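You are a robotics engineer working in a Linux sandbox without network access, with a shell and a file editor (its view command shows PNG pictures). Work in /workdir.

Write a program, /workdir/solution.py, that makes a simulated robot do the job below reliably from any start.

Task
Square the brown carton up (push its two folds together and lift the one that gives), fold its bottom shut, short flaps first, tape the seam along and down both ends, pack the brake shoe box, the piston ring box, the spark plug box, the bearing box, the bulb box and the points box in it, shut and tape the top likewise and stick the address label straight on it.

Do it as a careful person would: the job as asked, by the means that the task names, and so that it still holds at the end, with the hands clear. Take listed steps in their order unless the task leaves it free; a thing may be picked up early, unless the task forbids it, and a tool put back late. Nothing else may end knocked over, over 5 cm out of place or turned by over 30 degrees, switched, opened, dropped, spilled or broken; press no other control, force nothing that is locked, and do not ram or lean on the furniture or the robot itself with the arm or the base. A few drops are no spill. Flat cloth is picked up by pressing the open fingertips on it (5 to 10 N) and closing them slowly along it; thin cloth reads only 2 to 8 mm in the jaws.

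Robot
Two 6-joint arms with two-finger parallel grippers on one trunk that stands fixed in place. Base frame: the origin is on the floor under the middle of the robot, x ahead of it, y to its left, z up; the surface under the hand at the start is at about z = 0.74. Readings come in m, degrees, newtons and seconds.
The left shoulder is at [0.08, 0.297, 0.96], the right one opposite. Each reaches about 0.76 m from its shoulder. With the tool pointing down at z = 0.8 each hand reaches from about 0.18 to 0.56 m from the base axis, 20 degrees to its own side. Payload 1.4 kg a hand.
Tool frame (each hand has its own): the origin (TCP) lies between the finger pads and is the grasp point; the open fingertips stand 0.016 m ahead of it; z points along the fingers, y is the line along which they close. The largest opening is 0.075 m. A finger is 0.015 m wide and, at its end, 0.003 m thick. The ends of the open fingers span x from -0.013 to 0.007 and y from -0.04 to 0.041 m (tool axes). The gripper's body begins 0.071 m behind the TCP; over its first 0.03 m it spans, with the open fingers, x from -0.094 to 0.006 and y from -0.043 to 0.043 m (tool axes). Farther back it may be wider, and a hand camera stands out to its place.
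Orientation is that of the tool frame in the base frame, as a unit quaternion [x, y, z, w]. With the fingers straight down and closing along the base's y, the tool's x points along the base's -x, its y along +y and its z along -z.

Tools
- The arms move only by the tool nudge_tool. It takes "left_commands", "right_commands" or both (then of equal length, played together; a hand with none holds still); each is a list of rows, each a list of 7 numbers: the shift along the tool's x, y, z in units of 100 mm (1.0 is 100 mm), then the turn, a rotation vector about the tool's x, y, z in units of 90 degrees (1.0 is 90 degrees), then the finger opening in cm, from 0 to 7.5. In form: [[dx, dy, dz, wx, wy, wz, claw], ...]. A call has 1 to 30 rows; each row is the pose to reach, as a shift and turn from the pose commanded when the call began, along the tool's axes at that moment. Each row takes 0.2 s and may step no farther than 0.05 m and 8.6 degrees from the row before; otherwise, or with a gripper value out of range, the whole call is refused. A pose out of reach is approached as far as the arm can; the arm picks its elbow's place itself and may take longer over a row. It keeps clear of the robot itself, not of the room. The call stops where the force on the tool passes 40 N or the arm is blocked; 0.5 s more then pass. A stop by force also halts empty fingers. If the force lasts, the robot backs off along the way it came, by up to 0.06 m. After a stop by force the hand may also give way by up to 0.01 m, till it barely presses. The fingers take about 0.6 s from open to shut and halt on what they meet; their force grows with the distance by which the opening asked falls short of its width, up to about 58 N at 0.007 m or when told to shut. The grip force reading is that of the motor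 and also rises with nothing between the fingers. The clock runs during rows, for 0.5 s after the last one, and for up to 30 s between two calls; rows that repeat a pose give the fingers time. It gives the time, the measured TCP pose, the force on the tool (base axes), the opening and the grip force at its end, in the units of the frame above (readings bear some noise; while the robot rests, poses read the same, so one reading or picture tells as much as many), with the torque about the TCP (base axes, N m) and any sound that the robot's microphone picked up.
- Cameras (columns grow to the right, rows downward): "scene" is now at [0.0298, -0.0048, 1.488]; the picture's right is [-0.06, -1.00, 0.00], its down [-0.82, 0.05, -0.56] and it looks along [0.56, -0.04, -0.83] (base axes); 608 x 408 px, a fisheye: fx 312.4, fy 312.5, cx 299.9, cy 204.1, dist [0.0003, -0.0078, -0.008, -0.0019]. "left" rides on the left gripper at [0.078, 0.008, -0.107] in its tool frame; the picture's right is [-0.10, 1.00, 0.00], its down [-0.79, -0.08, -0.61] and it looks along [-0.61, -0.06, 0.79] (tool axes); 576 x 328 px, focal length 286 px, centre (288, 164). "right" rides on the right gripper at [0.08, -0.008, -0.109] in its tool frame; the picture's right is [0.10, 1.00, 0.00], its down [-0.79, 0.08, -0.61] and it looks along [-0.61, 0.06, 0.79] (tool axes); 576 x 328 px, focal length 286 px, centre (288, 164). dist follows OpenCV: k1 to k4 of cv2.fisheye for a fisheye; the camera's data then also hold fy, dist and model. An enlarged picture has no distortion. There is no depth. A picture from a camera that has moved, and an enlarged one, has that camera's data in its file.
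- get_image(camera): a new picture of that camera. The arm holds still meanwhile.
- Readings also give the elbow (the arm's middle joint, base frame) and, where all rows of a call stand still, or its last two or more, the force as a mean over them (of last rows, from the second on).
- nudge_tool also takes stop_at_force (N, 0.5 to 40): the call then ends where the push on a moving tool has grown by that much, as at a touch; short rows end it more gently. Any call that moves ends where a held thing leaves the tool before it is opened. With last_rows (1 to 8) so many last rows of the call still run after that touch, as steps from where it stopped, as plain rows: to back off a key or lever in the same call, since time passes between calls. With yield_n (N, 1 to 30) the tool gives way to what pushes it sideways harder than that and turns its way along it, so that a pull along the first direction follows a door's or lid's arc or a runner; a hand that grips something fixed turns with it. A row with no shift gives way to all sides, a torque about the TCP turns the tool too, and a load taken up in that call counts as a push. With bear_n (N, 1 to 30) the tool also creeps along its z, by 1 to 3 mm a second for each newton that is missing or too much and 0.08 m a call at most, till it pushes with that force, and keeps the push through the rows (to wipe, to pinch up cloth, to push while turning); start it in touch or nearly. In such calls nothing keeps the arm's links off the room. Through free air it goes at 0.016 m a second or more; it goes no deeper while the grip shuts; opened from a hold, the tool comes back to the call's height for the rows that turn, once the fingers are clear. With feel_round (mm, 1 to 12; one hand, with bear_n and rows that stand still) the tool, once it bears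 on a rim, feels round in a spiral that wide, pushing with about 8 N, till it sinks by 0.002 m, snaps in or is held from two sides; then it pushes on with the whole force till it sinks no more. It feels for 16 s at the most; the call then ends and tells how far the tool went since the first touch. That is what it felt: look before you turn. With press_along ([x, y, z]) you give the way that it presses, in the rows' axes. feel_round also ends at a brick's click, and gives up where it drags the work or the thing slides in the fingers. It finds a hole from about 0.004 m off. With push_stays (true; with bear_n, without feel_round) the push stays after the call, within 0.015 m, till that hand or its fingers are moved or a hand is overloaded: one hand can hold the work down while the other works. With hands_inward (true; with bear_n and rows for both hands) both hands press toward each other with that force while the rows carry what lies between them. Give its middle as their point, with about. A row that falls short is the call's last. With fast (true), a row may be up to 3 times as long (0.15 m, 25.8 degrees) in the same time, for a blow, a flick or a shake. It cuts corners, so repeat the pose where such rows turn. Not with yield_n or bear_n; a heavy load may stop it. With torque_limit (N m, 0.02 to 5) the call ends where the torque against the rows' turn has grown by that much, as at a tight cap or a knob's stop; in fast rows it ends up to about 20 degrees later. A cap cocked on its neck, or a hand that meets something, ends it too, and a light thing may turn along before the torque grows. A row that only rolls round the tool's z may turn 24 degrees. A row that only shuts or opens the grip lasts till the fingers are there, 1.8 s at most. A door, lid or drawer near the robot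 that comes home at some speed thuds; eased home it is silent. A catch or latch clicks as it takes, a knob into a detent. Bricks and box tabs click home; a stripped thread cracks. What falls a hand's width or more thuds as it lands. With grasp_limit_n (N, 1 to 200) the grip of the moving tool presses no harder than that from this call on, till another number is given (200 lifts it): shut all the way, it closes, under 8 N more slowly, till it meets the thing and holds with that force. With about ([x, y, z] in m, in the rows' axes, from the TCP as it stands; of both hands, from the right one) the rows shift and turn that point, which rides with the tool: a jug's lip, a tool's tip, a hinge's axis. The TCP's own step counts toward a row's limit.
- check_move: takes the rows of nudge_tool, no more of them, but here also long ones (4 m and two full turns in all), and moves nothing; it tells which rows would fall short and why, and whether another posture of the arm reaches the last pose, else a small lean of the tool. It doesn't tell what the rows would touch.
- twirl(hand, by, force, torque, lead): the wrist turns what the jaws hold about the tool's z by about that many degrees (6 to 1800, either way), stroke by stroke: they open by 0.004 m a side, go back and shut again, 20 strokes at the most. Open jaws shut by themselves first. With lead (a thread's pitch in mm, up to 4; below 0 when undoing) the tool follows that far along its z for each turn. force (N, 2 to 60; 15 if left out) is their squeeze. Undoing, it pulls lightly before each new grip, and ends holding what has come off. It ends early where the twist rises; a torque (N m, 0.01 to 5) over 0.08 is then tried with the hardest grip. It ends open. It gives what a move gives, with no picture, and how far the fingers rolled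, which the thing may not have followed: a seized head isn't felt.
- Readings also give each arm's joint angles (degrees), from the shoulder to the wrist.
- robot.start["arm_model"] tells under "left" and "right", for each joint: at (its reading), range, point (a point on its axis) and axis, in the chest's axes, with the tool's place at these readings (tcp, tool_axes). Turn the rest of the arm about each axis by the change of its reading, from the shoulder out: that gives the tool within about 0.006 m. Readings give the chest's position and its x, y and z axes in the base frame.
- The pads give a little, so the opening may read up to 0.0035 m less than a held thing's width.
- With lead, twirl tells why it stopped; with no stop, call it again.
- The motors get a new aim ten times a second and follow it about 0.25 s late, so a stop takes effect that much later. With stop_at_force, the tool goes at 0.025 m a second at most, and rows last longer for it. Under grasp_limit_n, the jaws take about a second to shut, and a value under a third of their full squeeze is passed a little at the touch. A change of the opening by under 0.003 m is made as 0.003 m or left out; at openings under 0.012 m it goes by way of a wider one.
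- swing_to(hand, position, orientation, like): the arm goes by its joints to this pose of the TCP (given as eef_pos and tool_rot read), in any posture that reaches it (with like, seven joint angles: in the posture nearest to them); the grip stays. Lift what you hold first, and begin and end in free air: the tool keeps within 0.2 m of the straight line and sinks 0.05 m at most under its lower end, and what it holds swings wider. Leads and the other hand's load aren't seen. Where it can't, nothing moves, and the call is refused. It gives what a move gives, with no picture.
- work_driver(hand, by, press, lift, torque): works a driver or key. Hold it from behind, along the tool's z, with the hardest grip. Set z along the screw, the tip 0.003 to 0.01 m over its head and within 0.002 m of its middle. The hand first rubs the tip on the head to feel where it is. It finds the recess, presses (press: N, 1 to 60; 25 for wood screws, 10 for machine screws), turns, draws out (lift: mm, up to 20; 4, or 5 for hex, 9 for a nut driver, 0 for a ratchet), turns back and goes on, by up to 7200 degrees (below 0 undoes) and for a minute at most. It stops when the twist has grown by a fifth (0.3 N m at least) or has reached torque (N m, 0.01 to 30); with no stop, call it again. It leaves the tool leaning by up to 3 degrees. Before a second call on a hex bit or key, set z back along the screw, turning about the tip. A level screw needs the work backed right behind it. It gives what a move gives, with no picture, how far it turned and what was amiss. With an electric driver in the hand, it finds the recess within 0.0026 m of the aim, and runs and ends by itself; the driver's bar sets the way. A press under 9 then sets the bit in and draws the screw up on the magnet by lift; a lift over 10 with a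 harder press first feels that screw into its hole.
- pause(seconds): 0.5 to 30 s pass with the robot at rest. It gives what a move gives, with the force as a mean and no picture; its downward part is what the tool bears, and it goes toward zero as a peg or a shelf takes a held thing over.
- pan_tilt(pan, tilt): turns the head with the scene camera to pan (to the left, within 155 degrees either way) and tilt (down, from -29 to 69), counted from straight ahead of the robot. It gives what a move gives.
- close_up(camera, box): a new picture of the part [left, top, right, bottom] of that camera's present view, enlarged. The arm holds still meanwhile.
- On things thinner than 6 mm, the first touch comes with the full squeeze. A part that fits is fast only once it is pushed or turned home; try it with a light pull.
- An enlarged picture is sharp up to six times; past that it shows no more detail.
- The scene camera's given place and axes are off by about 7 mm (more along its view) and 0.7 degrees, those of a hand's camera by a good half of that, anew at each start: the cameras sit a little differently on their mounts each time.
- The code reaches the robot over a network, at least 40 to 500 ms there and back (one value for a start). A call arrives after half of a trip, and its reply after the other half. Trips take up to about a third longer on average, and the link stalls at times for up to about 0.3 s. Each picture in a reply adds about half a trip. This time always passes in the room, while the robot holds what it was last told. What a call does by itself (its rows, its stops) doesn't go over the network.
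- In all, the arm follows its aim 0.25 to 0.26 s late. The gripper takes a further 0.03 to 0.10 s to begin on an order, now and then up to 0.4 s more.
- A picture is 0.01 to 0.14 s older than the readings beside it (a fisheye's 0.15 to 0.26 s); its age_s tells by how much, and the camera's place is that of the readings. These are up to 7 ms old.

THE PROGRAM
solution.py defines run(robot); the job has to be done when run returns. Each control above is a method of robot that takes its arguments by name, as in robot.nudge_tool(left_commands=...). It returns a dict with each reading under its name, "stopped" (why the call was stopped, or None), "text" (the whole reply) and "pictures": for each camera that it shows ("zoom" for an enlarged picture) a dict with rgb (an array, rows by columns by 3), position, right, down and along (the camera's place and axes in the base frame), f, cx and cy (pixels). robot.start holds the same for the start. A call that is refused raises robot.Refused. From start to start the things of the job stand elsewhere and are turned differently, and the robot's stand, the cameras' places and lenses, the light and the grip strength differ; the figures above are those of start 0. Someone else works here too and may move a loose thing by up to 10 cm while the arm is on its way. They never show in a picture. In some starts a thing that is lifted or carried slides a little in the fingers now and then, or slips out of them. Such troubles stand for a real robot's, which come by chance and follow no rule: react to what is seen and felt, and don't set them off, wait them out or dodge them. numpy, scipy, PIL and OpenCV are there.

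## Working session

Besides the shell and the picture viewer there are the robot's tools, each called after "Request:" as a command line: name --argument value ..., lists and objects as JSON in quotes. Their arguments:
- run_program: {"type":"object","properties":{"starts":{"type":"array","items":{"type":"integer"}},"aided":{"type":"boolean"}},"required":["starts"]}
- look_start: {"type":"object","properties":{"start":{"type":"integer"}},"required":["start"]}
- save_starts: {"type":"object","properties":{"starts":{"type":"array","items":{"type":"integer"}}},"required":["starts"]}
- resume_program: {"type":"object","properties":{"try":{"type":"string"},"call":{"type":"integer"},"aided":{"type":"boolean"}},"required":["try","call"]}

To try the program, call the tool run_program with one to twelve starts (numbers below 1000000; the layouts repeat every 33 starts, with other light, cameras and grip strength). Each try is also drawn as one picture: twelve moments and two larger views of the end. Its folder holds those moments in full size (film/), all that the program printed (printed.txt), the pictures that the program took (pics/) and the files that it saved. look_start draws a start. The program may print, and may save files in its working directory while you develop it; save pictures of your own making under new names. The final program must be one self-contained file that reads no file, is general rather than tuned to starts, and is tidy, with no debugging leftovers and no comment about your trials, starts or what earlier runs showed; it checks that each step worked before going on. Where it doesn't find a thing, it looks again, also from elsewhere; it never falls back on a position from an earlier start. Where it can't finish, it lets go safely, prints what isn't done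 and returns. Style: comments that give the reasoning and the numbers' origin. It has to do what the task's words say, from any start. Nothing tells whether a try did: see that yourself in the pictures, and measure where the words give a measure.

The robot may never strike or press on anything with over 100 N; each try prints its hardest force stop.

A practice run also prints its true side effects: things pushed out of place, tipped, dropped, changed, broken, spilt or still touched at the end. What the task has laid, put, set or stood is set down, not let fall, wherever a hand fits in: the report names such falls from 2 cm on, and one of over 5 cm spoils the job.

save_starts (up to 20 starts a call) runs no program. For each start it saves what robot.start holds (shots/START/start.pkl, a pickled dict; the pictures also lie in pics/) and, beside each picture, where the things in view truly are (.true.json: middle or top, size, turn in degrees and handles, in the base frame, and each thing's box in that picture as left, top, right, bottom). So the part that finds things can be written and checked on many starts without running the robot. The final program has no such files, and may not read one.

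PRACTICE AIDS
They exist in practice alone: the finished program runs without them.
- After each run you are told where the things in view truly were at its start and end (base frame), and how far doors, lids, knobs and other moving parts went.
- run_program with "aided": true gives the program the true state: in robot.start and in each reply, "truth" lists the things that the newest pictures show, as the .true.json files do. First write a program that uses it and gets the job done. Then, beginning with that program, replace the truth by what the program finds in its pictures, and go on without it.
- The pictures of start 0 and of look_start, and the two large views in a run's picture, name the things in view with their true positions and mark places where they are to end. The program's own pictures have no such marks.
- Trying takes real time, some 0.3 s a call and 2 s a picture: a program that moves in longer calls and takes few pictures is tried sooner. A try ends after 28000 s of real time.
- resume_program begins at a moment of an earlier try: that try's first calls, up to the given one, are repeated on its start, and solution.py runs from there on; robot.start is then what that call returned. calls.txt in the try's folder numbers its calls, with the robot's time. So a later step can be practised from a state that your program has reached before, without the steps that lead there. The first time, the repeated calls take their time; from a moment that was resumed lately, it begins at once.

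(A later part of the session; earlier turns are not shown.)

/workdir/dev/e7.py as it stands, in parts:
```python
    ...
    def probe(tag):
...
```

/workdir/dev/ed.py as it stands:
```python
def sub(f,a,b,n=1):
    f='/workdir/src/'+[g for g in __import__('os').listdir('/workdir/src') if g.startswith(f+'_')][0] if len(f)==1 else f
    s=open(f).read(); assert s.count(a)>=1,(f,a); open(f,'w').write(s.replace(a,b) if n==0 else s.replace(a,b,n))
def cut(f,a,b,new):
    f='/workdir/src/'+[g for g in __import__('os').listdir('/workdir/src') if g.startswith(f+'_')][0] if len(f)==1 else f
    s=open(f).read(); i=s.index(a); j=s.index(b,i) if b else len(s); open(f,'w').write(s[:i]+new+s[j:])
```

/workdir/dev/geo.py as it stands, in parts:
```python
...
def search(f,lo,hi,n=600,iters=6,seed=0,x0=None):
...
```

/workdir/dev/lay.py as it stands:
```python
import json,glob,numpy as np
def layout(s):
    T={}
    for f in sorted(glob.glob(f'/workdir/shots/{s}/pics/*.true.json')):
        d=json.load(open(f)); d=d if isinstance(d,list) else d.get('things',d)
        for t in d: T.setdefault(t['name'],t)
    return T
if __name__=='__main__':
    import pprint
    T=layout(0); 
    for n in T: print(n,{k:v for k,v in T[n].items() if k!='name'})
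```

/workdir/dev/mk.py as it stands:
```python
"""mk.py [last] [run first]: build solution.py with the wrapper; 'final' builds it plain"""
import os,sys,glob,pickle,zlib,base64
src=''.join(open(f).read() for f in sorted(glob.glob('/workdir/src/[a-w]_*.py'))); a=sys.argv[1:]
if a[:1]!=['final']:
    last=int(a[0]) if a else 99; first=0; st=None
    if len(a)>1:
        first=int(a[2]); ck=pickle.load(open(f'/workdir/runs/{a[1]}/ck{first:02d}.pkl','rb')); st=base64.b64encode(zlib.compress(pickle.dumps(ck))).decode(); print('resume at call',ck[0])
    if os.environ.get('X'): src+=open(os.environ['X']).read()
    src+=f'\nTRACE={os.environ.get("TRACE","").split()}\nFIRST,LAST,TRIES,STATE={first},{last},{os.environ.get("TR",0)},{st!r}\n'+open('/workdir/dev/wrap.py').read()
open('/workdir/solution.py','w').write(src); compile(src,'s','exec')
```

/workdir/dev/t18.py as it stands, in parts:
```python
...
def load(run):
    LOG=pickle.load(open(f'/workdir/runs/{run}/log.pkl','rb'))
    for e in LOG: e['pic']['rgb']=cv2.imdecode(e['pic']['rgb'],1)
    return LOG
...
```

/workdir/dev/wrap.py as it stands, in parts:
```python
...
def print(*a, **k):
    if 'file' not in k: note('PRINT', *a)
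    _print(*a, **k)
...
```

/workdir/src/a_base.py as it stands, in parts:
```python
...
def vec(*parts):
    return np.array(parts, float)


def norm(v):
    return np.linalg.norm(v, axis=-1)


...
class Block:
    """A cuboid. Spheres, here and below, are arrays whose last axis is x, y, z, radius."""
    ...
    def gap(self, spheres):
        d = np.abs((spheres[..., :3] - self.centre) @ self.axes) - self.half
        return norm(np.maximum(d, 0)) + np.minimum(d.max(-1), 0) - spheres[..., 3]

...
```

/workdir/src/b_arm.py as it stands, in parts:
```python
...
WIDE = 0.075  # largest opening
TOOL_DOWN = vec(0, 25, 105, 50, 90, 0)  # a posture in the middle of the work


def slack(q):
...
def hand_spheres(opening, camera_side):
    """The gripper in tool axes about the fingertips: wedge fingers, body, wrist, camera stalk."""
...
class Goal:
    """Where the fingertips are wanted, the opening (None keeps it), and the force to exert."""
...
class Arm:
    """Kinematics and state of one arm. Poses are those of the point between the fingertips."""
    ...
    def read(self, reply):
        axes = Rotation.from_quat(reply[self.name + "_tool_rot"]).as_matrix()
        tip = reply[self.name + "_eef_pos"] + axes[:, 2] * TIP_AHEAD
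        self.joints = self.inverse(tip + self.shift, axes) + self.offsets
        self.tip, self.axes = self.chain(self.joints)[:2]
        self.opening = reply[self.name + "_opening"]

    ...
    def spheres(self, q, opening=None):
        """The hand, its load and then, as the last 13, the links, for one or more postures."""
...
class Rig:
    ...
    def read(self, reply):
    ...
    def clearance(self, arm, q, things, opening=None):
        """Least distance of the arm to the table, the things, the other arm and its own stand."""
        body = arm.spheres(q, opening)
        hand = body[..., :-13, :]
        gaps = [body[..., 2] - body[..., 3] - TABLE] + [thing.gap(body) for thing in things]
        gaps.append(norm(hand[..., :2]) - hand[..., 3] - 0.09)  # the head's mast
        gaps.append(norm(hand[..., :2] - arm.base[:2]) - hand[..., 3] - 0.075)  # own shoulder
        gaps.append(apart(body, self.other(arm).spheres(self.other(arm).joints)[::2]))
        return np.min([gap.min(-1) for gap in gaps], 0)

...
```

```bash
cd /workdir/dev; cat > k6.py <<'E'
exec(open('base.py').read())
import re,collections
P=pickle.load(open('../runs/074_start0/probe.pkl','rb')); R=Arm('right'); R.aim=Goal(0,0,.03)
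print(collections.Counter(re.sub(r'[-\d.]+','#',t)[:170] for q,t in P).most_common(6))
rows=[]
for q,t in P:
    S=R.spheres(q); hand=S[:-13]; bad='body' in t or 'itself' in t
    mast=(norm(hand[:,:2])-hand[:,3]); own=norm(hand[:,:2]-R.base[:2])-hand[:,3]
    m=re.search(r'short by ([\d.]+) m',t)
    rows.append((bad,float(m[1]) if m else 0,mast.min(),own.min(),own.argmin(),q[2],q[1],q[3],norm(S[-11,:2]-R.base[:2]),*hand[own.argmin(),:3],*hand[-3,:3]))
A=np.array(rows); np.save('/tmp/A.npy',A); print(A[:,0].mean())
ok=A[A[:,0]==0]; bad=A[A[:,0]==1]
print('ok min mast/own, max elbow',ok[:,2].min(),ok[:,3].min(),ok[:,5].max())
b=bad[(bad[:,2]>.09)&(bad[:,3]>.075)]; print(len(b)); print(b[np.argsort(-b[:,3])][:40,1:])
E
python k6.py
```

```text
[('every row is in reach', 297), ("right hand would fall short: row # (row #: the arm would meet the robot's body; short by # m and # degrees; no clear posture reaches the last pose from here)", 113), ("right hand would fall short: row # (row #: the arm would meet the robot's body; short by # m and # degrees; no clear posture reaches the last pose from here; it does with", 74), ('right hand would fall short: row # (row #: joint # at its end (# is at the shoulder); short by # m and # degrees; no clear posture reaches the last pose from here)', 10), ('right hand would fall short: row # (row #: joint # at its end (# is at the shoulder); short by # m and # degrees; another posture of the arm reaches the last pose)', 5), ('right hand would fall short: row # (row #: joint # at its end (# is at the shoulder); short by # m and # degrees; no clear posture reaches the last pose from here; it doe', 1)]
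0.374
ok min mast/own, max elbow -0.01132213299534858 0.03350726754748367 168.95847474081384
112
[[  0.075   0.108   0.367  63.     81.726  51.669  52.211   0.446   0.092   0.08    0.838   0.092   0.08    0.838]
 [  0.126   0.092   0.352  43.     94.63   45.438  46.689   0.411   0.146   0.041   0.891  -0.003   0.117   0.812]
 [  0.037   0.178   0.341  63.     67.418  56.445  74.077   0.477   0.227   0.013   0.97    0.227   0.013   0.97 ]
 [  0.052   0.139   0.34   42.     98.615  40.977  44.475   0.398   0.235  -0.009   0.844   0.097   0.117   0.887]
 [  0.006   0.154   0.325  62.    131.374  27.78  -20.852   0.286   0.181   0.034   0.909   0.294   0.005   0.968]
 [  0.041   0.175   0.315  43.    108.185  46.76   29.125   0.37    0.246  -0.046   0.794   0.223   0.051   0.95 ]
 [  0.01    0.18    0.312  63.     95.571  33.411  42.099   0.394   0.249  -0.035   0.932   0.249  -0.035   0.932]
 [  0.006   0.118   0.311  63.     68.248  45.798  79.749   0.457   0.13    0.017   1.017   0.13    0.017   1.017]
 [  0.094   0.126   0.302   5.     86.318  51.078  62.833   0.435   0.161  -0.015   0.764   0.225  -0.022   0.912]
 [  0.004   0.117   0.296  63.     83.424  38.452  65.051   0.424   0.161  -0.007   1.022   0.161  -0.007   1.022]
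 [  0.072   0.112   0.288  63.     89.57   38.135  55.193   0.414   0.169  -0.019   0.967   0.169  -0.019   0.967]
 [  0.022   0.114   0.288  63.     83.037  38.571  65.067   0.425   0.128  -0.006   0.997   0.128  -0.006   0.997]
 [  0.023   0.104   0.278  63.     86.05   42.793  60.475   0.428   0.117  -0.014   0.93    0.117  -0.014   0.93 ]
 [  0.089   0.121   0.275   5.     74.399  61.199  80.979   0.466   0.146  -0.038   0.774   0.255  -0.022   0.891]
 [  0.117   0.132   0.274  62.    143.041  28.296 -27.735   0.241   0.18   -0.021   0.875   0.31   -0.025   0.872]
 [  0.026   0.103   0.273  63.     93.201  37.265  48.562   0.405   0.115  -0.018   0.919   0.115  -0.018   0.919]
 [  0.07    0.092   0.268  63.    100.324  35.105  60.007   0.387   0.201  -0.056   0.969   0.201  -0.056   0.969]
 [  0.025   0.133   0.262  58.    110.131  22.353  62.593   0.342   0.199  -0.078   0.909   0.308  -0.076   0.895]
 [  0.005   0.149   0.256  63.    139.601  26.59  -38.398   0.255   0.215  -0.079   0.826   0.215  -0.079   0.826]
 [  0.023   0.161   0.249  63.    119.931  25.133  35.181   0.322   0.268  -0.14    0.917   0.268  -0.14    0.917]
 [  0.062   0.1     0.243  63.    109.515  37.659  25.994   0.365   0.133  -0.054   0.915   0.133  -0.054   0.915]
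 [  0.064   0.128   0.242  63.    110.953  24.294  37.361   0.344   0.193  -0.082   0.935   0.193  -0.082   0.935]
 [  0.01    0.167   0.235  63.    126.129  19.219  31.497   0.296   0.27   -0.167   0.915   0.27   -0.167   0.915]
 [  0.052   0.126   0.232  63.    139.801  18.15  -25.074   0.25    0.168  -0.079   0.843   0.168  -0.079   0.843]
 [  0.006   0.142   0.226  62.    150.239  -0.622  -6.658   0.193   0.181  -0.074   0.959   0.282  -0.156   0.943]
 [  0.013   0.17    0.226  59.    130.383  18.284  31.267   0.281   0.212  -0.133   0.9     0.285  -0.165   0.958]
 [  0.123   0.122   0.222  62.    155.393  35.973 -53.381   0.186   0.191  -0.085   0.849   0.309  -0.071   0.795]
 [  0.074   0.103   0.22   63.    123.855  26.281  35.528   0.311   0.221  -0.131   0.918   0.221  -0.131   0.918]
 [  0.032   0.092   0.218  49.    133.612  10.054  39.469   0.26    0.171  -0.113   0.941   0.098  -0.038   0.852]
 [  0.048   0.109   0.216  63.    122.131  18.11   44.639   0.305   0.228  -0.144   0.948   0.228  -0.144   0.948]
 [  0.047   0.155   0.216  63.    117.216  49.45   44.599   0.335   0.198  -0.117   0.925   0.198  -0.117   0.925]
 [  0.048   0.142   0.214  63.    114.753  26.081  29.957   0.337   0.153  -0.092   0.908   0.153  -0.092   0.908]
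 [  0.037   0.159   0.208  63.    101.873  37.804  62.223   0.386   0.174  -0.109   0.96    0.174  -0.109   0.96 ]
 [  0.04    0.167   0.208  53.    147.122  13.558   7.693   0.22    0.184  -0.133   0.865   0.312  -0.185   0.831]
 [  0.065   0.137   0.204  63.    110.61   24.837  49.408   0.346   0.181  -0.119   0.955   0.181  -0.119   0.955]
 [  0.018   0.175   0.2    63.    114.187  33.195  34.5     0.347   0.18   -0.123   0.893   0.18   -0.123   0.893]
 [  0.02    0.181   0.195  59.    142.269  15.038  19.763   0.238   0.207  -0.172   0.883   0.278  -0.198   0.946]
 [  0.086   0.134   0.194  63.    137.451  27.369 -13.374   0.263   0.112  -0.099   0.843   0.112  -0.099   0.843]
 [  0.021   0.151   0.193  59.    135.387   9.008  34.678   0.253   0.182  -0.15    0.909   0.262  -0.204   0.929]
 [  0.049   0.139   0.192  63.    134.695  14.954  23.569   0.264   0.114  -0.102   0.841   0.114  -0.102   0.841]]
```

```bash
cd /workdir/dev; cat > k6.py <<'E'
exec(open('base.py').read())
import re
P=pickle.load(open('../runs/074_start0/probe.pkl','rb')); R=Arm('right'); R.aim=Goal(0,0,.03)
P=[(q,t) for q,t in P if 'joint' not in t]
S=np.array([R.spheres(q) for q,t in P]); bad=np.array(['body' in t for q,t in P]); short=np.array([float(m[1]) if (m:=re.search(r'short by ([\d.]+) m',t)) else 0 for q,t in P])
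S=S[:,:-7]
res=[]
for a,b,z0,z1 in product(np.arange(.04,.24,.01),np.arange(.04,.34,.02),(0,.8,.85),(.85,.9,.95,1,1.05,1.1,1.5)):
    if z1<=z0: continue
    g=Block(vec(0,0,(z0+z1)/2),np.eye(3),vec(a,b,(z1-z0)/2)).gap(S).min(-1)
    for m in (0,.02,.04,.06): res.append((((g<m)!=bad).sum(),a,b,z0,z1,m))
res.sort(); print(len(P),*[np.round(r,2) for r in res[:8]],sep='\n')
_,a,b,z0,z1,m=res[0]; G=Block(vec(0,0,(z0+z1)/2),np.eye(3),vec(a,b,(z1-z0)/2)).gap(S); g=G.min(-1)
for i in np.flatnonzero((g<m)!=bad): print(bad[i],short[i],round(g[i]-m,3),G[i].argmin(),S[i,G[i].argmin()],P[i][0].round())
E
python k6.py
```

```text
484
[49.    0.16  0.34  0.8   0.85  0.02]
[50.    0.14  0.34  0.    0.85  0.04]
[50.    0.14  0.34  0.8   0.85  0.04]
[50.    0.16  0.32  0.8   0.85  0.02]
[50.    0.16  0.34  0.    0.85  0.02]
[51.    0.13  0.34  0.    0.85  0.04]
[51.    0.13  0.34  0.8   0.85  0.04]
[51.    0.16  0.32  0.    0.85  0.02]
False 0.0 -0.007 63 [ 0.147 -0.309  0.876  0.013] [ -1. -21. 164.   1. 107.   6.]
False 0.0 -0.002 47 [ 0.178 -0.111  0.848  0.   ] [ 47.  16. 144.  12. 100. -82.]
False 0.0 -0.012 4 [0.168 0.069 0.847 0.   ] [ 67.  15. 117.  20.  74.  13.]
True 0.074 0.011 0 [ 0.131 -0.314  0.881  0.   ] [-67. -49. 154.  76.  80.  71.]
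True 0.027 0.029 4 [ 0.14  -0.357  0.896  0.   ] [-43. -21. 138.  68.  80.   0.]
True 0.011 0.059 0 [ 0.14  -0.267  0.929  0.   ] [-14. -25. 136.  80.  70.   8.]
True 0.02 0.002 63 [ 0.173 -0.373  0.826  0.013] [-38.  15. 153. -14.  68.   1.]
True 0.049 0.061 2 [ 0.17  -0.39   0.913  0.   ] [-53. -71. 154.  66.  94. 110.]
False 0.0 -0.0 63 [ 0.159 -0.237  0.883  0.013] [ 13. -24. 156.  36. 139.  63.]
False 0.0 -0.002 5 [ 0.178 -0.161  0.816  0.   ] [ 40.  15. 128.  51.  91.  18.]
True 0.095 0.012 54 [ 0.119 -0.372  0.847  0.   ] [-63.  -7. 162.  22.  91.  60.]
False 0.0 -0.003 13 [ 0.175 -0.152  0.858  0.   ] [  56.  -10.  144.   43.   86. -102.]
True 0.01 0.001 19 [0.18  0.088 0.854 0.   ] [ 69.  33.  96.  42.  84. -37.]
True 0.023 0.023 17 [ 0.164 -0.368  0.882  0.   ] [  6. -34. 156.  48. 122. -17.]
True 0.035 0.034 7 [ 0.163 -0.394  0.853  0.   ] [-62. -19. 150.  50.  65. -89.]
True 0.017 0.003 59 [ 0.152 -0.362  0.856  0.   ] [-34.  -3. 164.   7.  86. -46.]
True 0.009 0.008 5 [ 0.163 -0.368  0.85   0.   ] [-25.   9. 132.  61. 100.  -3.]
True 0.028 0.042 4 [ 0.163 -0.401  0.86   0.   ] [-95.   4. 144.  53.  50.  10.]
True 0.016 0.005 22 [ 0.182 -0.344  0.862  0.   ] [-52.  35. 129.  64.  57.  13.]
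True 0.012 0.061 19 [ 0.178 -0.353  0.928  0.   ] [ 22. -18. 147.  72. 138.   0.]
True 0.005 0.062 0 [ 0.191 -0.317  0.926  0.   ] [-64. -15. 141.  77.  63.  72.]
True 0.041 0.045 63 [ 0.104 -0.419  0.845  0.013] [-58.  -3. 156.   8.  45. -34.]
True 0.011 0.042 1 [ 0.19  -0.394  0.83   0.   ] [ -57.    5.  138.   56.   59. -101.]
True 0.057 0.023 4 [ 0.164 -0.383  0.807  0.   ] [-63.  -3. 150.  42.  86.  73.]
True 0.029 0.003 4 [ 0.153 -0.287  0.873  0.   ] [ -7. -35. 148.  64.  95.  66.]
True 0.092 0.013 4 [ 0.147 -0.354  0.88   0.   ] [-35. -44. 149.  61.  80.  -9.]
True 0.014 0.001 34 [ 0.181 -0.343  0.849  0.   ] [-40.  25. 138.  46.  64.  26.]
False 0.0 -0.004 0 [ 0.165 -0.246  0.865  0.   ] [ 16.  13. 128.  69.  81.  17.]
True 0.032 0.01 22 [ 0.181 -0.361  0.799  0.   ] [-37.  14. 146.  29.  85.  39.]
True 0.053 0.036 0 [ 0.157 -0.248  0.906  0.   ] [-60. -26. 155.  77.  61.  60.]
True 0.025 0.06 10 [ 0.2   -0.407  0.781  0.   ] [-55.  25. 133.  37.  75.  32.]
False 0.0 -0.005 5 [0.175 0.066 0.842 0.   ] [ 49.  26. 120.  16.  51.  42.]
False 0.0 -0.003 10 [ 0.177 -0.344  0.811  0.   ] [ 18.  18. 144.  42. 122.  37.]
True 0.014 0.028 22 [ 0.19  -0.373  0.866  0.   ] [-51. -20. 153.  43.  87.  86.]
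True 0.006 0.006 31 [ 0.177 -0.031  0.869  0.   ] [ 63.  -1. 150.  -7.  97. -73.]
True 0.046 0.058 4 [ 0.219 -0.306  0.902  0.   ] [ 29. -55. 154.  50. 124.  47.]
False 0.0 -0.008 63 [ 0.173 -0.089  0.872  0.013] [ 56.  17. 130.  -1.  78.   9.]
False 0.0 -0.007 5 [ 0.149 -0.013  0.863  0.   ] [ 72. -11. 143.  12.  91. -12.]
True 0.033 0.013 42 [ 0.079 -0.373  0.851  0.   ] [-109.   -3.  162.   55.   38.   30.]
True 0.061 0.041 63 [ 0.104 -0.36   0.922  0.013] [-81.  11. 149.  27.  45.   5.]
True 0.019 0.031 5 [ 0.173 -0.31   0.899  0.   ] [ -1. -43. 145.  62.  93. -18.]
True 0.027 0.06 4 [ 0.174 -0.378  0.919  0.   ] [-53. -46. 143.  60.  73.  10.]
False 0.0 -0.003 5 [0.153 0.036 0.867 0.   ] [ 60.  30.  94.  57.  56. -41.]
True 0.031 0.059 5 [ 0.136 -0.293  0.929  0.   ] [ 23. -47. 139.  79.  87. -59.]
True 0.005 0.014 52 [ 0.19  -0.34   0.867  0.   ] [-14.  -5. 154.  29.  94. -91.]
True 0.128 0.007 4 [ 0.172 -0.223  0.874  0.   ] [-33. -30. 159.  67.  32. -66.]
True 0.01 0.044 54 [ 0.21  -0.368  0.878  0.   ] [-42.   3. 145.  36.  89.  87.]
False 0.0 -0.01 1 [0.161 0.095 0.86  0.   ] [72. 43. 70. 68. 88.  6.]
True 0.004 0.004 7 [0.172 0.055 0.871 0.   ] [ 85.  38.  83.  65. 120. -25.]
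```

```bash
cd /workdir/dev; cat > k6.py <<'E'
exec(open('base.py').read())
import re
from scipy.optimize import differential_evolution as de
P=pickle.load(open('../runs/074_start0/probe.pkl','rb')); R=Arm('right'); R.aim=Goal(0,0,.03)
P=[(q,t) for q,t in P if 'joint' not in t]
S=np.array([R.spheres(q) for q,t in P]); bad=np.array(['body' in t for q,t in P]); short=np.array([float(m[1]) if (m:=re.search(r'short by ([\d.]+) m',t)) else 0 for q,t in P])
S=S[:,:-10]
def G(p):
    g1=Block(vec(0,0,0),np.eye(3),vec(p[0],p[1],p[2])).gap(S)-p[3]
    z=np.clip(S[...,2],0,p[6]); g2=np.sqrt((S[...,0]-p[4])**2+(S[...,1]+p[7])**2+(S[...,2]-z)**2)-S[...,3]-p[5]
    g3=norm(S[...,:2])-S[...,3]-p[8]
    return np.stack([g1,g2,g3])
def cost(p):
    g=G(p).min((0,2)); return (1/(1+np.exp(np.clip(np.where(bad,-g,g)/.003,-40,40)))*np.where(bad,2,1)).sum()
r=de(cost,[(.05,.22),(.05,.45),(.7,1.1),(0,.08),(0,.12),(.03,.2),(.7,1.2),(.25,.35),(0,.2)],seed=1,maxiter=60,popsize=10,tol=1e-3,polish=False)
print(r.x,r.fun); GG=G(r.x); g=GG.min((0,2))
for i in np.flatnonzero((g<0)!=bad):
    k=GG[:,i].min(0).argmin(); print(bad[i],short[i],round(g[i],3),GG[:,i].min(1).argmin(),k,S[i,k],P[i][0].round())
E
time python k6.py
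```

```text
[0.175 0.432 0.855 0.01  0.03  0.064 1.182 0.306 0.01 ] 37.089563814246176
False 0.0 -0.002 0 63 [ 0.147 -0.309  0.876  0.013] [ -1. -21. 164.   1. 107.   6.]
False 0.0 -0.007 0 47 [ 0.178 -0.111  0.848  0.   ] [ 47.  16. 144.  12. 100. -82.]
False 0.0 -0.016 0 4 [0.168 0.069 0.847 0.   ] [ 67.  15. 117.  20.  74.  13.]
True 0.016 0.004 0 37 [0.125 0.029 0.868 0.   ] [ 84.   9. 140.  -1. 134. -60.]
False 0.0 -0.006 0 5 [ 0.178 -0.161  0.816  0.   ] [ 40.  15. 128.  51.  91.  18.]
False 0.0 -0.007 0 13 [ 0.175 -0.152  0.858  0.   ] [  56.  -10.  144.   43.   86. -102.]
False 0.0 -0.019 1 68 [ 0.099 -0.247  1.104  0.046] [  54.  -51.  160.   29.   67. -109.]
False 0.0 -0.023 0 4 [ 0.161 -0.056  0.775  0.   ] [42. 69. 82. 81. 57. 40.]
False 0.0 -0.008 1 68 [ 0.091 -0.224  1.071  0.046] [ 67. -42. 165.   9. 116.  60.]
True 0.005 0.034 1 42 [ 0.091 -0.383  0.954  0.   ] [-64. -15. 141.  77.  63.  72.]
False 0.0 -0.005 0 63 [ 0.165 -0.405  0.873  0.013] [-23.  -1. 146.  43.  45. -68.]
False 0.0 -0.001 0 63 [ 0.197 -0.169  0.845  0.013] [ 39.  -5. 159. -21. 132.  31.]
True 0.029 0.009 0 4 [ 0.153 -0.287  0.873  0.   ] [ -7. -35. 148.  64.  95.  66.]
False 0.0 -0.03 1 63 [ 0.054 -0.347  1.052  0.013] [-48. -25. 135.  73.  79. -17.]
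False 0.0 -0.0 0 1 [ 0.167 -0.21   0.864  0.   ] [ 16.  13. 128.  69.  81.  17.]
False 0.0 -0.004 0 17 [ 0.178 -0.077  0.86   0.   ] [ 73.   8. 127.  47. 124.  49.]
False 0.0 -0.01 0 4 [ 0.175 -0.371  0.853  0.   ] [-44.   6. 132.  63.  69. -26.]
False 0.0 -0.009 0 5 [0.175 0.066 0.842 0.   ] [ 49.  26. 120.  16.  51.  42.]
False 0.0 -0.009 0 4 [ 0.175 -0.35   0.801  0.   ] [ 18.  18. 144.  42. 122.  37.]
True 0.006 0.005 0 31 [ 0.177 -0.031  0.869  0.   ] [ 63.  -1. 150.  -7.  97. -73.]
False 0.0 -0.006 0 63 [ 0.173 -0.089  0.872  0.013] [ 56.  17. 130.  -1.  78.   9.]
False 0.0 -0.002 0 5 [ 0.149 -0.013  0.863  0.   ] [ 72. -11. 143.  12.  91. -12.]
False 0.0 -0.002 0 0 [0.183 0.057 0.855 0.   ] [ 60.  30.  94.  57.  56. -41.]
False 0.0 -0.026 1 68 [ 0.098 -0.257  1.088  0.046] [ 49. -54. 164.  34. 120.  59.]
True 0.005 0.001 0 41 [ 0.184 -0.39   0.861  0.   ] [-14.  -5. 154.  29.  94. -91.]
False 0.0 -0.005 0 1 [0.161 0.095 0.86  0.   ] [72. 43. 70. 68. 88.  6.]
False 0.0 -0.008 0 4 [ 0.176 -0.388  0.792  0.   ] [ -7.  11. 145.  35. 117.  33.]
False 0.0 -0.0 0 24 [ 0.178 -0.434  0.864  0.   ] [-57.  -1. 143.  40.  76.  85.]
True 0.004 0.001 0 1 [0.182 0.045 0.864 0.   ] [ 85.  38.  83.  65. 120. -25.]
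real	0m35.787s
user	0m25.497s
sys	0m5.594s
```

```bash
cd /workdir/dev; python - <<'E'
from ed import *
sub('b',"""TOOL_DOWN = vec(0, 25, 105, 50, 90, 0)  # a posture in the middle of the work
""","""TOOL_DOWN = vec(0, 25, 105, 50, 90, 0)  # a posture in the middle of the work
STAND = Block(np.zeros(3), np.eye(3), vec(0.182, 0.45, 0.862))  # check_move keeps the hands out
""")
sub('b',"""        gaps.append(norm(hand[..., :2]) - hand[..., 3] - 0.09)  # the head's mast
""","""        gaps.append(STAND.gap(hand[..., :len(hand_spheres(0, arm.side)), :]))
        gaps.append(norm(hand[..., :2]) - hand[..., 3] - 0.09)  # the head's mast
""")
E
cat dry.py; cat ../src/g_boxes.py
```

```text
exec(open('base.py').read())
from lay import layout
import traceback
STIFFNESS=STIFFNESS*1e6
def quat(R): return Rotation.from_matrix(R).as_quat()
class Robot:
    class Refused(Exception): pass
    def __init__(s):
        s.P={'left':(vec(.2994,.2535,.9553),DOWN,.075),'right':(vec(.272,-.022,.956),DOWN,.075)}; s.t=0; s.calls=0; s.pics=0; s.start=s.reply(); s.hook=None
    def reply(s):
        r=dict(stopped=None,text='',t=s.t)
        for h,(p,R,o) in s.P.items(): r[h+'_eef_pos']=p; r[h+'_tool_rot']=quat(R); r[h+'_opening']=o
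        return r
    def pause(s,seconds): s.t+=seconds; return s.reply()
    def nudge_tool(s,left_commands=None,right_commands=None,**k):
        C={h:np.array(c) for h,c in(('left',left_commands),('right',right_commands)) if c}; P0=dict(s.P); s.calls+=1
        for i in range(len(next(iter(C.values())))):
            for h,c in C.items():
                p,R,_=P0[h]; n=(p+R@c[i,:3]*.1,R@turned(c[i,3:6]*90),c[i,6]/100)
                assert norm(n[0]-s.P[h][0])<.05 and norm(turn_between(n[1],s.P[h][1]))<8.6,(h,i,norm(n[0]-s.P[h][0]))
                s.P[h]=n[:2]+(max(n[2],W.get(h,0)),)
            s.t+=.2; s.hook(C)
        s.t+=.7; return s.reply()
W={}; LASTN=[0]
class FakeEyes:
    def __init__(s,rig): s.head={'position':vec(.03,0,1.488)}; s.edge,s.wall=EDGE,WALLY; s.card=lying((EDGE+.6,WALLY+.55),0,vec(.1,.2,.17))
    def seek(s,what,f,*a): robot.pics+=1; return f(*a)
    def balance(s): return True
    def room(s): return True
    def carton(s,g,o=()): return g[0] if bench.carton else TUBE
    def gun(s,near): return bench.items.get(GUN,GUN0)
    def held_gun(s,a,h): return h
    def label(s,near,h,size=0): return LABEL0
    def boxes(s,names,c): return {n:BX[n] for n in names}
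    def box(s,n,g,c): robot.pics+=1; return g
    def clutter(s,k): return [lying((EDGE+.22,WALLY+1.08+.1),0,vec(.18,.1,.025))]
    def fingertip(s,arm):
        robot.pics+=1
        class V:
            def remount(s,m): pass
            def project(s,t): return vec(0,0)
            def scale(s,t): return 1
        return V(),vec(0,0)
Eyes=FakeEyes
_lift,_lg,_sv,_cal,_pd,_tb,_tu=Bench.lift,Bench.let_go,Arm.solve,calibrate,Bench.put_down,take_box,turn_box
def lift(b,arm,load,f): LASTN[0]=load.name; W[arm.name]=load.width-.002; _lift(b,arm,load,f)
def let_go(b,arm,o): W.pop(arm.name,0); _lg(b,arm,o)
def put_down(b,arm,t): NOTE.append('>%.2f,%.2f'%tuple(t.centre[:2])); _pd(b,arm,t)
Bench.lift,Bench.let_go,Bench.put_down=lift,let_go,put_down
def calibrate(b):
    if not os.environ.get('C'): return
    _cal(b)
    for a in b.arms: a.calibrate(np.zeros(6),np.zeros(3))
def take_box(b,arm,name,g): NOTE.append('%s:%s(%d,%d%s)'%(arm.name[0],name[:3],g.tilt,g.inset*1e3,',l%d,s%d'%(g.lean,g.skew) if g.lean or g.skew else '')); _tb(b,arm,name,g)
def turn_box(b,name):
    r=_tu(b,name); NOTE.append(('TURN ' if r else 'STUCK ')+name[:3]); return r
_tt=touch_table
def touch_table(b,a,x):
    r=_tt(b,a,x)
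    if not r: NOTE.append('notouch')
    return r
def solve(s,tip,axes):
    q=_sv(s,tip,axes); t,a=s.chain(q)[:2]; l=norm(turn_between(a,axes))
    if l>M.get('lean',(2,))[0]: M['lean']=(round(l),s.name,tip.round(2).tolist(),'miss %.0f'%(norm(t-tip)*1e3))
    return q
Arm.solve=solve
def hook(C):
    S={}
    for a in bench.arms:
        p,R,o=robot.P[a.name]; S[a]=a.spheres(a.inverse(p+R[:,2]*.016,R),round(o,3))
    G={'arms':apart(S[bench.left],S[bench.right]).min()}
    for a in bench.arms:
        if a.name in C:
            for n,t in [('wall',bench.fixtures[0])]+list(zip(('card','clutter'),bench.fixtures[1:]))+[('feeder',bench.feeder)]*bool(bench.feeder)+[(n[:3] if n!=GUN else 'gun',b) for n,t in bench.items.items() for b in t.blocks() if not(a.load and a.load.name==n or W.get(a.name) and n==LASTN[0])]:
                G[a.name[0]+n]=min(G.get(a.name[0]+n,9),t.gap(S[a]).min())
    for n,g in G.items():
        if g<M.get(n,.004 if n!='arms' else .01): M[n]=round(g,3)
STAND=json.load(open('stands.json'))
quiet=os.environ.get('Q'); last=int(os.environ.get('N',99))
for st in map(int,sys.argv[1:]):
    T=layout(st); EDGE,WALLY=STAND[str(st)]; t=T.get('brown carton')
    if t: TUBE=Tube(vec(*t['centre'][:2],0),t['yaw']+90,0)
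    else: TUBE=Tube(vec(EDGE+.18,WALLY+.56,0),0,0)
    t=T.get('red tape gun',dict(centre=[EDGE+.212,WALLY+.225],yaw=5)); GUN0=Gun(vec(*t['centre'][:2],Gun.HEIGHT),rot(Z,t['yaw']))
    t=T.get('address label',dict(centre=[EDGE+.29,WALLY+.1,.815],yaw=-90)); LABEL0=Block(vec(*t['centre']),rot(Z,t['yaw']+90),LABEL_HALF)
    BX={n:lying(T[n]['centre'],T[n]['yaw'],BOXES[n][1]/2) for n in BOXES}
    robot=Robot(); robot.hook=hook; bench=Bench(robot); W.clear(); print('== start',st,EDGE,WALLY)
    for k,(what,step) in enumerate(STEPS[:last]):
        if os.environ.get('B') and k>1:
            if k!=9: continue
            bench.carton=packing_place(bench)
        M={}; NOTE=[]; t0=time.time()
        try: step(bench)
        except Trouble as e: print('  ',what,'TROUBLE',e,NOTE); break
        if step in(make_room,pack): M={k:v for k,v in M.items() if k=='lean' or v<-.001}
        if step is not make_room: M={k:v for k,v in M.items() if not (step in(tape,return_gun) and k=='rgun' and v>-.006)}
        if not quiet or M or NOTE: print('  ',what,'t=%d calls=%d pics=%d cpu %.0f'%(robot.t,robot.calls,robot.pics,time.time()-t0) if not quiet else '',{k:(v if k=='lean' else float(v)) for k,v in M.items()},*NOTE)
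# ------------------------------------------------------------------------------------------ boxes

@dataclass
class Berth:
    """A box's place in the carton and how it is held for it.

    The hand fits into the carton only upright and in its near half, and its camera stops it 4 cm
    above the floor. So a box is taken by its near end with the fingers tilted forwards: with the
    hand upright again, its far end reaches down to the floor.
    """

    along: float  # where along the carton
    lean: float  # of the hand towards the nearer end wall, to keep its body off it
    floor: float  # the height of what it is put on, above the carton's floor
    tilt: float  # of the fingers when they take it
    height: float  # of the fingertips above its underside
    inset: float  # of the fingertips from its near end


# The low boxes go to the ends and the stack to the middle, which leaves the short flaps room to be
# bent in past level.
BERTHS = {
    "spark plug box": Berth(-0.077, -18, 0, 20, 0.013, 0.022),
    "points box": Berth(0.075, 18, 0, 20, 0.011, 0.018),
    "brake shoe box": Berth(-0.032, 0, 0, 10, 0.019, 0.026),
    "bulb box": Berth(0.026, 0, 0, 10, 0.021, 0.02),
    "bearing box": Berth(0, 0, 0.038, 0, 0.009, 0.02),
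    "piston ring box": Berth(0, 0, 0.06, 0, 0.007, 0.02),
}
BOX_GRIP = 20  # N: holds the heaviest box by its end, and dents none


@dataclass
class Grasp:
    """A way to take a box across its y, or with arrays for fields, many ways."""

    box: Block
    tilt: float  # of the fingers, towards the box's x
    inset: float
    height: float
    lean: float = 0.0  # the jaws may be out of level and askew; shutting, they bring the box round
    skew: float = 0.0

    @property
    def jaws(self):
        return min(WIDE, 2 * self.box.half[1] + 0.024)

    def pose(self):
        box, inset, height = self.box, np.array(self.inset)[..., None], np.array(self.height)[..., None]
        return (box.centre + (inset - box.half[0]) * box.axes[..., 0] + (height - box.half[2]) * Z,
                box.axes @ rot(Z, self.skew) @ rot(X, self.lean) @ rot(Y, -self.tilt) @ DOWN)

    def ease(self, bench, arm, things):
        return bench.ease_from_above(arm, *self.pose(), things, self.jaws)

    def pick(self, index):
        return replace(self, **{key: value[index] for key, value in vars(self).items()
                                if isinstance(value, np.ndarray)})


def facings(box):
    """The box with its x along each way from which the jaws can span it."""
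    turns = [Block(box.centre, box.axes @ rot(Z, 90 * k), box.half[[k % 2, 1 - k % 2, 2]])
             for k in range(4)]
    return [turn for turn in turns if 2 * turn.half[1] < WIDE - 0.015]


def packing_grasp(bench, name, box, things):
    """The left hand's grasp for putting a box in its berth, or None if it lies awkwardly."""
    berth, found = BERTHS[name], [(0.6, None)]
    tilts = np.arange(-5.0, min(berth.tilt + 21, 31), 5)
    for facing in facings(box):
        if facing.half[0] >= facing.half[1] and facing.axes[0, 0] > -0.3:
            grasps = Grasp(facing, tilts, berth.inset, berth.height)
            ease = grasps.ease(bench, bench.left, things)
            merit = np.minimum(ease, 1.1) - 0.01 * abs(tilts - berth.tilt) * (ease > 0.9)
            found.append((merit.max(), grasps.pick(merit.argmax())))
    return max(found, key=lambda f: f[0])[1]


def carrying_grasps(bench, box, things):
    """The plainest grasp for each arm, facing and tilt, the best first."""
    found = []
    for arm, facing in product(bench.arms, facings(box)):
        half = facing.half
        tilt, inset, lean, skew = grid(range(-10, 59, 4), (0.009, 0.014, 0.022, min(half[0], 0.04)),
                                       (-16, -7, 0, 7, 16), (-20, 0, 20))
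        grasps = Grasp(facing, tilt, inset, 0, lean, skew)
        # The lower finger stays 4 mm off the table and the upper one 6 mm below the box's top.
        rise = grasps.jaws / 2 * abs(sin(lean))
        grasps.height = np.maximum(0.005 + 0.007 * abs(sin(tilt)) + rise, half[2])
        grasps.height = np.maximum(grasps.height, (2 * half[2] - 0.007 - rise) * (tilt > 50))
        ease = grasps.ease(bench, arm, things)
        usable = (ease > 0.4) & (grasps.height + rise < 2 * half[2] - 0.006)
        merit = (np.minimum(ease, 1.2) - 0.006 * abs(tilt) - 0.02 * abs(lean) - 0.02 * abs(skew)
                 + np.minimum(inset / half[0], 0.7) - 0.2 * (half[0] < half[1]))
        for low in range(-10, 59, 12):
            if (group := np.flatnonzero(usable & (tilt >= low) & (tilt < low + 12))).size:
                best = group[merit[group].argmax()]
                found.append((merit[best], arm, grasps.pick(best)))
    return sorted(found, key=lambda f: -f[0])


def take_box(bench, arm, name, grasp):
    box = grasp.box
    bench.descend(arm, name, Goal(*grasp.pose(), grasp.jaws))
    axes = (rot(Y, -grasp.tilt) @ DOWN).T
    centre = axes @ ((box.centre - arm.tip) @ box.axes * (1, 0, 1))  # the jaws centre it
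    bench.lift(arm, Load(name, Block(centre, axes, box.half), box, 2 * box.half[1]), BOX_GRIP)


def free_places(bench, box, things):
    """A stack of places at which a box and the fingers beside it have room."""
    edge, cell = bench.eyes.edge, 0.005
    xs, ys = np.arange(edge - 0.1, 0.85, cell), np.arange(-0.25, 0.8, cell)
    cells = grid(xs, ys, [TABLE + 0.004], [0]).T.reshape(len(xs), len(ys), 4)
    room = np.min([thing.gap(cells) for thing in things] + [cells[..., 0] - edge + 0.015], 0)
    x, y, yaw = grid(np.arange(edge + 0.04, 0.68, 0.015), np.arange(-0.1, 0.64, 0.015),
                     range(-105, 106, 15))
    centres, axes = np.c_[x, y, x * 0 + TABLE + box.half[2]], rot(Z, yaw)
    footprint = grid(np.linspace(-1, 1, 7), np.linspace(-1, 1, 5), [0]) * (box.half + 0.014 * Y)[:, None]
    covered = (centres[..., None] + axes @ footprint)[:, :2] - vec(xs[0], ys[0])[:, None]
    free = room[tuple(np.rint(covered / cell).astype(int).swapaxes(0, 1))].min(1) > 0.012
    return Block(centres[free], axes[free], box.half)


def awkwardness(bench, place, zone):
    """How bad a place, or each of a stack, is for a box that the left hand is to pack: in metres
    from the best one, which is straight ahead of the left arm with the box pointing at it."""
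    askew = bearing(place.axes[..., 0]) - bearing(place.centre - bench.left.base)
    askew = wrap(askew + 90 * (place.half[0] < place.half[1]), 90 if np.ptp(place.half[:2]) == 0 else 180)
    return (norm(place.centre[..., :2] - (0.42, 0.38)) + 0.001 * abs(askew)
            + 0.5 * intrudes(place, zone))


def intrudes(place, zone):
    points = grid(np.linspace(-1, 1, 5), (-1, 0, 1), [0]).T * place.half
    points = place.centre[..., None, :] + points @ np.swapaxes(place.axes, -1, -2)
    spheres = np.concatenate([points, 0 * points[..., :1]], -1)
    return np.any([part.gap(spheres).min(-1) < 0 for part in zone], 0)


def carry_box(bench, name, zone):
    """Carry a box out of the zone to where it can be taken for packing, or else part of the way.
    False if no arm can make it lie better than it does."""
    box = bench.items[name]
    things = bench.things(box)
    later = bench.things(box, bench.carton) + packing_place(bench).blocks()

    def cost(place):
        return awkwardness(bench, place, zone) + 0.3 * (not packing_grasp(bench, name, place, later))

    bar, plan = cost(box) - 0.04, None
    grasps = carrying_grasps(bench, box, things)
    for merit, arm, grasp in grasps[:8]:
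        handicap = 0.3 * (grasps[0][0] - merit)
        places = free_places(bench, grasp.box, things)
        rough = awkwardness(bench, places, zone) + handicap
        reached = slack(arm.inverse(*replace(grasp, box=places, lean=0, skew=0).pose())) > 8
        order = [k for k in np.argsort(rough) if reached[k] and rough[k] < bar][:900]
        places = Block(places.centre[order], places.axes[order], places.half)
        ease = replace(grasp, box=places, lean=0, skew=0).ease(bench, arm, things)
        for k in np.flatnonzero(ease > min(0.7, grasp.height / 0.02))[:40]:
            place = Block(places.centre[k], places.axes[k], places.half)
            if rough[order[k]] < bar and (full := cost(place) + handicap) < bar:
                bar, plan = full, (arm, grasp, place)
    if plan:
        arm, grasp, place = plan
        take_box(bench, arm, name, grasp)
        bench.put_down(arm, place)
        if place.half[0] < place.half[1]:
            bench.items[name] = lying(place.centre, yaw_of(place) + 90, box.half)
    return bool(plan)


def turn_box(bench, name):
    """Push one end of a far box that lies crosswise, so that its other end swings towards the arm.
    Pushed at an end, a bar turns about the point 0.21 of its length past its middle."""
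    box = bench.items[name]
    things, half = bench.things(box), box.half
    tilt, roll = grid(range(10, 71, 10), (-90, -45, 0, 45, 90))
    found = [(0.5, None, None)]
    for arm in bench.arms:
        out = bearing(box.centre - arm.base)
        askew = wrap(out - yaw_of(box), 180)
        if abs(askew) < 30 or half[0] < 0.03:
            continue
        sense, pivot = np.sign(askew), box.centre - 0.42 * half[0] * heading(out - askew)
        yaws = out - np.linspace(askew, 15 * sense, 6)
        stages = [lying(pivot + 0.42 * half[0] * heading(yaw), yaw, half) for yaw in yaws]
        tips = [stage.centre + stage.axes @ vec(half[0] - 0.01, -sense * (half[1] + gap), 0.013 - half[2])
                for stage, gap in zip(stages[:1] + stages + stages[-1:], (0.02, *[0.002] * 6, 0.015))]
        axes = tilted(out, tilt, roll)
        ease = np.minimum(bench.ease_from_above(arm, tips[0], axes, things + [box], 0),
                          bench.ease_from_above(arm, tips[-2], axes, things, 0))
        merit = np.minimum(ease, 1.2) - 0.003 * tilt - 0.001 * abs(roll)
        if min(part.gap(stages[-1].points()).min() for part in bench.fixtures) > 0:
            found.append((merit.max(), arm, [Goal(tip, axes[merit.argmax()], 0) for tip in tips], stages))
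    _, arm, path, *stages = max(found, key=lambda f: f[0])
    if arm:
        bench.descend(arm, name, path[0])
        bench.rig.move({arm: path[1:]}, step=0.006)
        bench.items[name] = stages[0][-1]
        bench.rig.move({arm: path[-1].moved(0.07 * Z)})
    return bool(arm)


def shift_box(bench, name, zone, depth=2):
    """Make one move towards a better place for a box. If the hands can't get at it, first move
    one of those that lie before it."""
    box = bench.see(name)
    if carry_box(bench, name, zone) or turn_box(bench, name):
        bench.rest()
        bench.see(name)
        return
    out = bearing(box.centre - bench.left.base)
    lane = lying(box.centre - 0.07 * heading(out), out, vec(0.15, 0.085, 0.05))
    others = [other for other in bench.boxes() if other != name and intrudes(bench.items[other], [lane])]
    if not others or not depth:
        raise Trouble(f"the {name} can't be got at")
    nearest = min(others, key=lambda other: norm(bench.items[other].centre - lane.centre))
    shift_box(bench, nearest, zone + [lane], depth - 1)


def packing_place(bench):
    """Where the carton stands for packing: near and a little to the left, for the left hand."""
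    return Carton(vec(max(0.39, bench.eyes.edge + 0.075), max(0.08, bench.spot[1]), 0), 0, inverted=False)


def squaring_place(bench):
    """Where the flat carton is squared: the right hand needs room between it and the gun."""
    return Tube(vec(bench.spot[0] + 0.025, max(0.02, beside_gun(bench) + 0.34), 0), 0, 0)


def make_room(bench):
    """Clear the boxes from where the carton will be squared and turned, and from behind there."""
    x, y = squaring_place(bench).centre[:2]
    left = packing_place(bench).centre[1] + 0.11
    zone = [lying((0.5, left - 0.4), 0, vec(0.4, 0.4, 0.05)),
            lying((x - 0.01, max(y + 0.19, left + 0.04) - 0.4), 0, vec(0.16, 0.4, 0.05)),
            lying((x + 0.045, y + 0.15), 0, vec(0.06, 0.1, 0.05))]  # the left hand lies low here
    # Boxes are put down 5 mm clear of the zone, so that one put a little short may stay.
    wider = [replace(part, half=part.half + 0.005) for part in zone]
    for _ in range(3 * len(BOXES)):
        amiss = [name for name in BOXES if intrudes(bench.items[name], zone)]
        if not amiss:
            return
        name = min(amiss, key=lambda name: norm(bench.items[name].centre - bench.left.base))
        bench.attempt(shift_box, name, wider)
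    raise Trouble("there is no good place for the " + name)


def pack_box(bench, name, grasp):
    rig, arm, berth, carton = bench.rig, bench.left, BERTHS[name], bench.carton
    take_box(bench, arm, name, grasp)
    held = arm.load.thing
    axes = carton.axes @ rot(X, berth.lean) @ rot(Y, 3) @ DOWN
    # The box ends 10 mm from the near wall, and the hand's body as far from the far one.
    hangs = -(held.corners() @ axes[2]).min()
    height = max(TABLE + 2 * CARD + berth.floor + hangs, 0.785 + 0.0003 * abs(berth.lean))
    inside = Goal(carton.at(-0.038, berth.along, 0) * FLAT + height * Z, axes, 0)
    clear = carton.top + FLAP + 0.015 + hangs

    def at(z):
        return inside.moved(axes[:, 2] * (z - height) / axes[2, 2])

    bench.approach({arm: at(clear)})
    bench.check_hold(arm)
    for z in np.linspace(clear, height, 4)[1:]:
        rig.move({arm: at(z)}, step=0.012, turn=4, hold=1)
        arm.correct([X, Y] if z < height + 0.01 else np.eye(3))
    bench.let_go(arm, arm.load.width + 0.007)
    rig.move({arm: at(clear)}, step=0.015)
    bench.rest(arm)


def pack_next(bench):
    """Pack a box that lies handy, or else make one lie so. The stack comes last."""
    slide(bench, packing_place(bench))
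    lowest = min(BERTHS[name].floor for name in bench.boxes())
    names = sorted((name for name in bench.boxes() if BERTHS[name].floor == lowest),
                   key=lambda name: norm(bench.items[name].centre - bench.left.base))

    def grasp(name):
        return packing_grasp(bench, name, bench.items[name], bench.things(bench.items[name]))

    name = next(filter(grasp, names), names[0])
    bench.see(name)
    if grasp(name):
        pack_box(bench, name, grasp(name))
    else:
        carton = bench.carton.blocks()[0]  # the carton hides what lies close behind it
        shift_box(bench, name, [Block(carton.centre + 0.08 * X, carton.axes, carton.half + (0.1, 0.03, 0))])


def pack(bench):
    for _ in range(4 * len(BOXES)):
        if not bench.boxes():
            return
        bench.attempt(pack_next)
    raise Trouble("the boxes don't come to hand")
```

```bash
cd /workdir/dev; python - <<'E'
from ed import *
sub('g',"].min(1) > 0.012\n","].min(1) > 0.019\n")
sub('g',"[cells[..., 0] - edge + 0.015]","[cells[..., 0] - edge + 0.022]")
E
(Q=1 nice python dry.py $(seq 0 32) > /tmp/dry1.txt 2>&1 &) ; TR=1 TRACE="lay_tape" python mk.py 7 073_start0 6
```

```text
resume at call 385
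```

Request:
resume_program --try "073_start0" --call 385 --aided true

```text
start 0: the program ran to its end; ended at 838 s after 158 calls; force stops 0; side effects: none; picture: runs/075_start0/film.png
truly, at the start (base frame, m): brown carton middle [0.344, 0.078, 0.742], turned -83.0 degrees; brake shoe box middle [0.569, 0.407, 0.758], turned 79.0 degrees; brown carton inside top [0.299, 0.073, 0.818], turned -83.0 degrees; piston ring box middle [0.601, 0.225, 0.749], turned -52.0 degrees; spark plug box middle [0.479, 0.257, 0.753], turned 71.0 degrees; bearing box middle [0.683, 0.36, 0.751], turned 177.0 degrees; bulb box middle [0.35, 0.361, 0.759], turned -169.0 degrees; points box middle [0.346, 0.254, 0.752], turned 110.0 degrees; address label middle [0.535, -0.438, 0.815], turned -96.0 degrees; brown carton back bottom flap middle [0.273, -0.081, 0.751], turned to 0.0 degrees (shut 90.0, open 0.0); brown carton back wall middle [0.361, -0.071, 0.751], turned to 178.0 degrees (shut 90.0, open 0.0); brown carton front bottom flap middle [0.255, 0.068, 0.742], turned to 0.0 degrees (shut 90.0, open 0.0); brown carton left bottom flap middle [0.255, 0.103, 0.748], turned to 0.0 degrees (shut 90.0, open 0.0); brown carton left wall middle [0.339, 0.113, 0.748], turned to 2.0 degrees (shut 90.0, open 0.0); brown carton back top flap middle [0.449, -0.06, 0.751], turned to 0.0 degrees (shut 90.0, open 0.0); brown carton left top flap middle [0.424, 0.123, 0.748], turned to 0.0 degrees (shut 90.0, open 0.0)
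truly, at the end (base frame, m): brown carton middle [0.389, -0.049, 0.866], turned -20.0 degrees; brake shoe box middle [0.57, 0.41, 0.758], turned 79.0 degrees; brown carton inside top [0.416, 0.023, 0.911], turned -20.0 degrees; piston ring box middle [0.496, 0.437, 0.749], turned 0.0 degrees; spark plug box middle [0.407, 0.437, 0.753], turned 16.0 degrees; bearing box middle [0.683, 0.36, 0.751], turned 177.0 degrees; bulb box middle [0.35, 0.361, 0.759], turned -169.0 degrees; points box middle [0.422, 0.377, 0.752], turned -164.0 degrees; address label middle [0.535, -0.438, 0.815], turned -96.0 degrees; brown carton front bottom flap middle [0.402, -0.013, 0.917], turned to 90.3 degrees (shut 90.0, open 0.0); brown carton right bottom flap middle [0.488, -0.002, 0.911], turned to 93.2 degrees (shut 90.0, open 0.0); brown carton right wall middle [0.524, -0.016, 0.866], turned to 87.4 degrees (shut 90.0, open 0.0); label feeder middle [0.561, -0.441, 0.777], turned -96.0 degrees; red tape gun middle [0.314, -0.277, 0.769], turned -62.0 degrees; brown carton back bottom flap middle [0.435, 0.057, 0.917], turned to 90.4 degrees (shut 90.0, open 0.0); brown carton back wall middle [0.448, 0.093, 0.866], turned to 92.6 degrees (shut 90.0, open 0.0)
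truly, parts that move: brown carton back bottom flap turns from 90 (shut) to 0 (open) degrees: 0 at the start, -1.5 to 90.4 on the way, 90.4 at the end; brown carton back wall turns from 90 (shut) to 0 (open) degrees: 178 at the start, 92.5 to 178 on the way, 92.6 at the end; brown carton front bottom flap turns from 90 (shut) to 0 (open) degrees: 0 at the start, -1.5 to 90.4 on the way, 90.3 at the end; brown carton left bottom flap turns from 90 (shut) to 0 (open) degrees: 0 at the start, 0 to 156.2 on the way, 91.9 at the end; brown carton left wall turns from 90 (shut) to 0 (open) degrees: 2 at the start, 2 to 87.5 on the way, 87.4 at the end; brown carton back top flap turns from 90 (shut) to 0 (open) degrees: 0 at the start, 0 to 1 on the way, 1 at the end; brown carton left top flap turns from 90 (shut) to 0 (open) degrees: 0 at the start, 0 to 0.6 on the way, 0.6 at the end; brown carton right bottom flap turns from 90 (shut) to 0 (open) degrees: -0.1 at the start, -0.1 to 158.4 on the way, 93.2 at the end
calls 543 t 838.2 real 548
```

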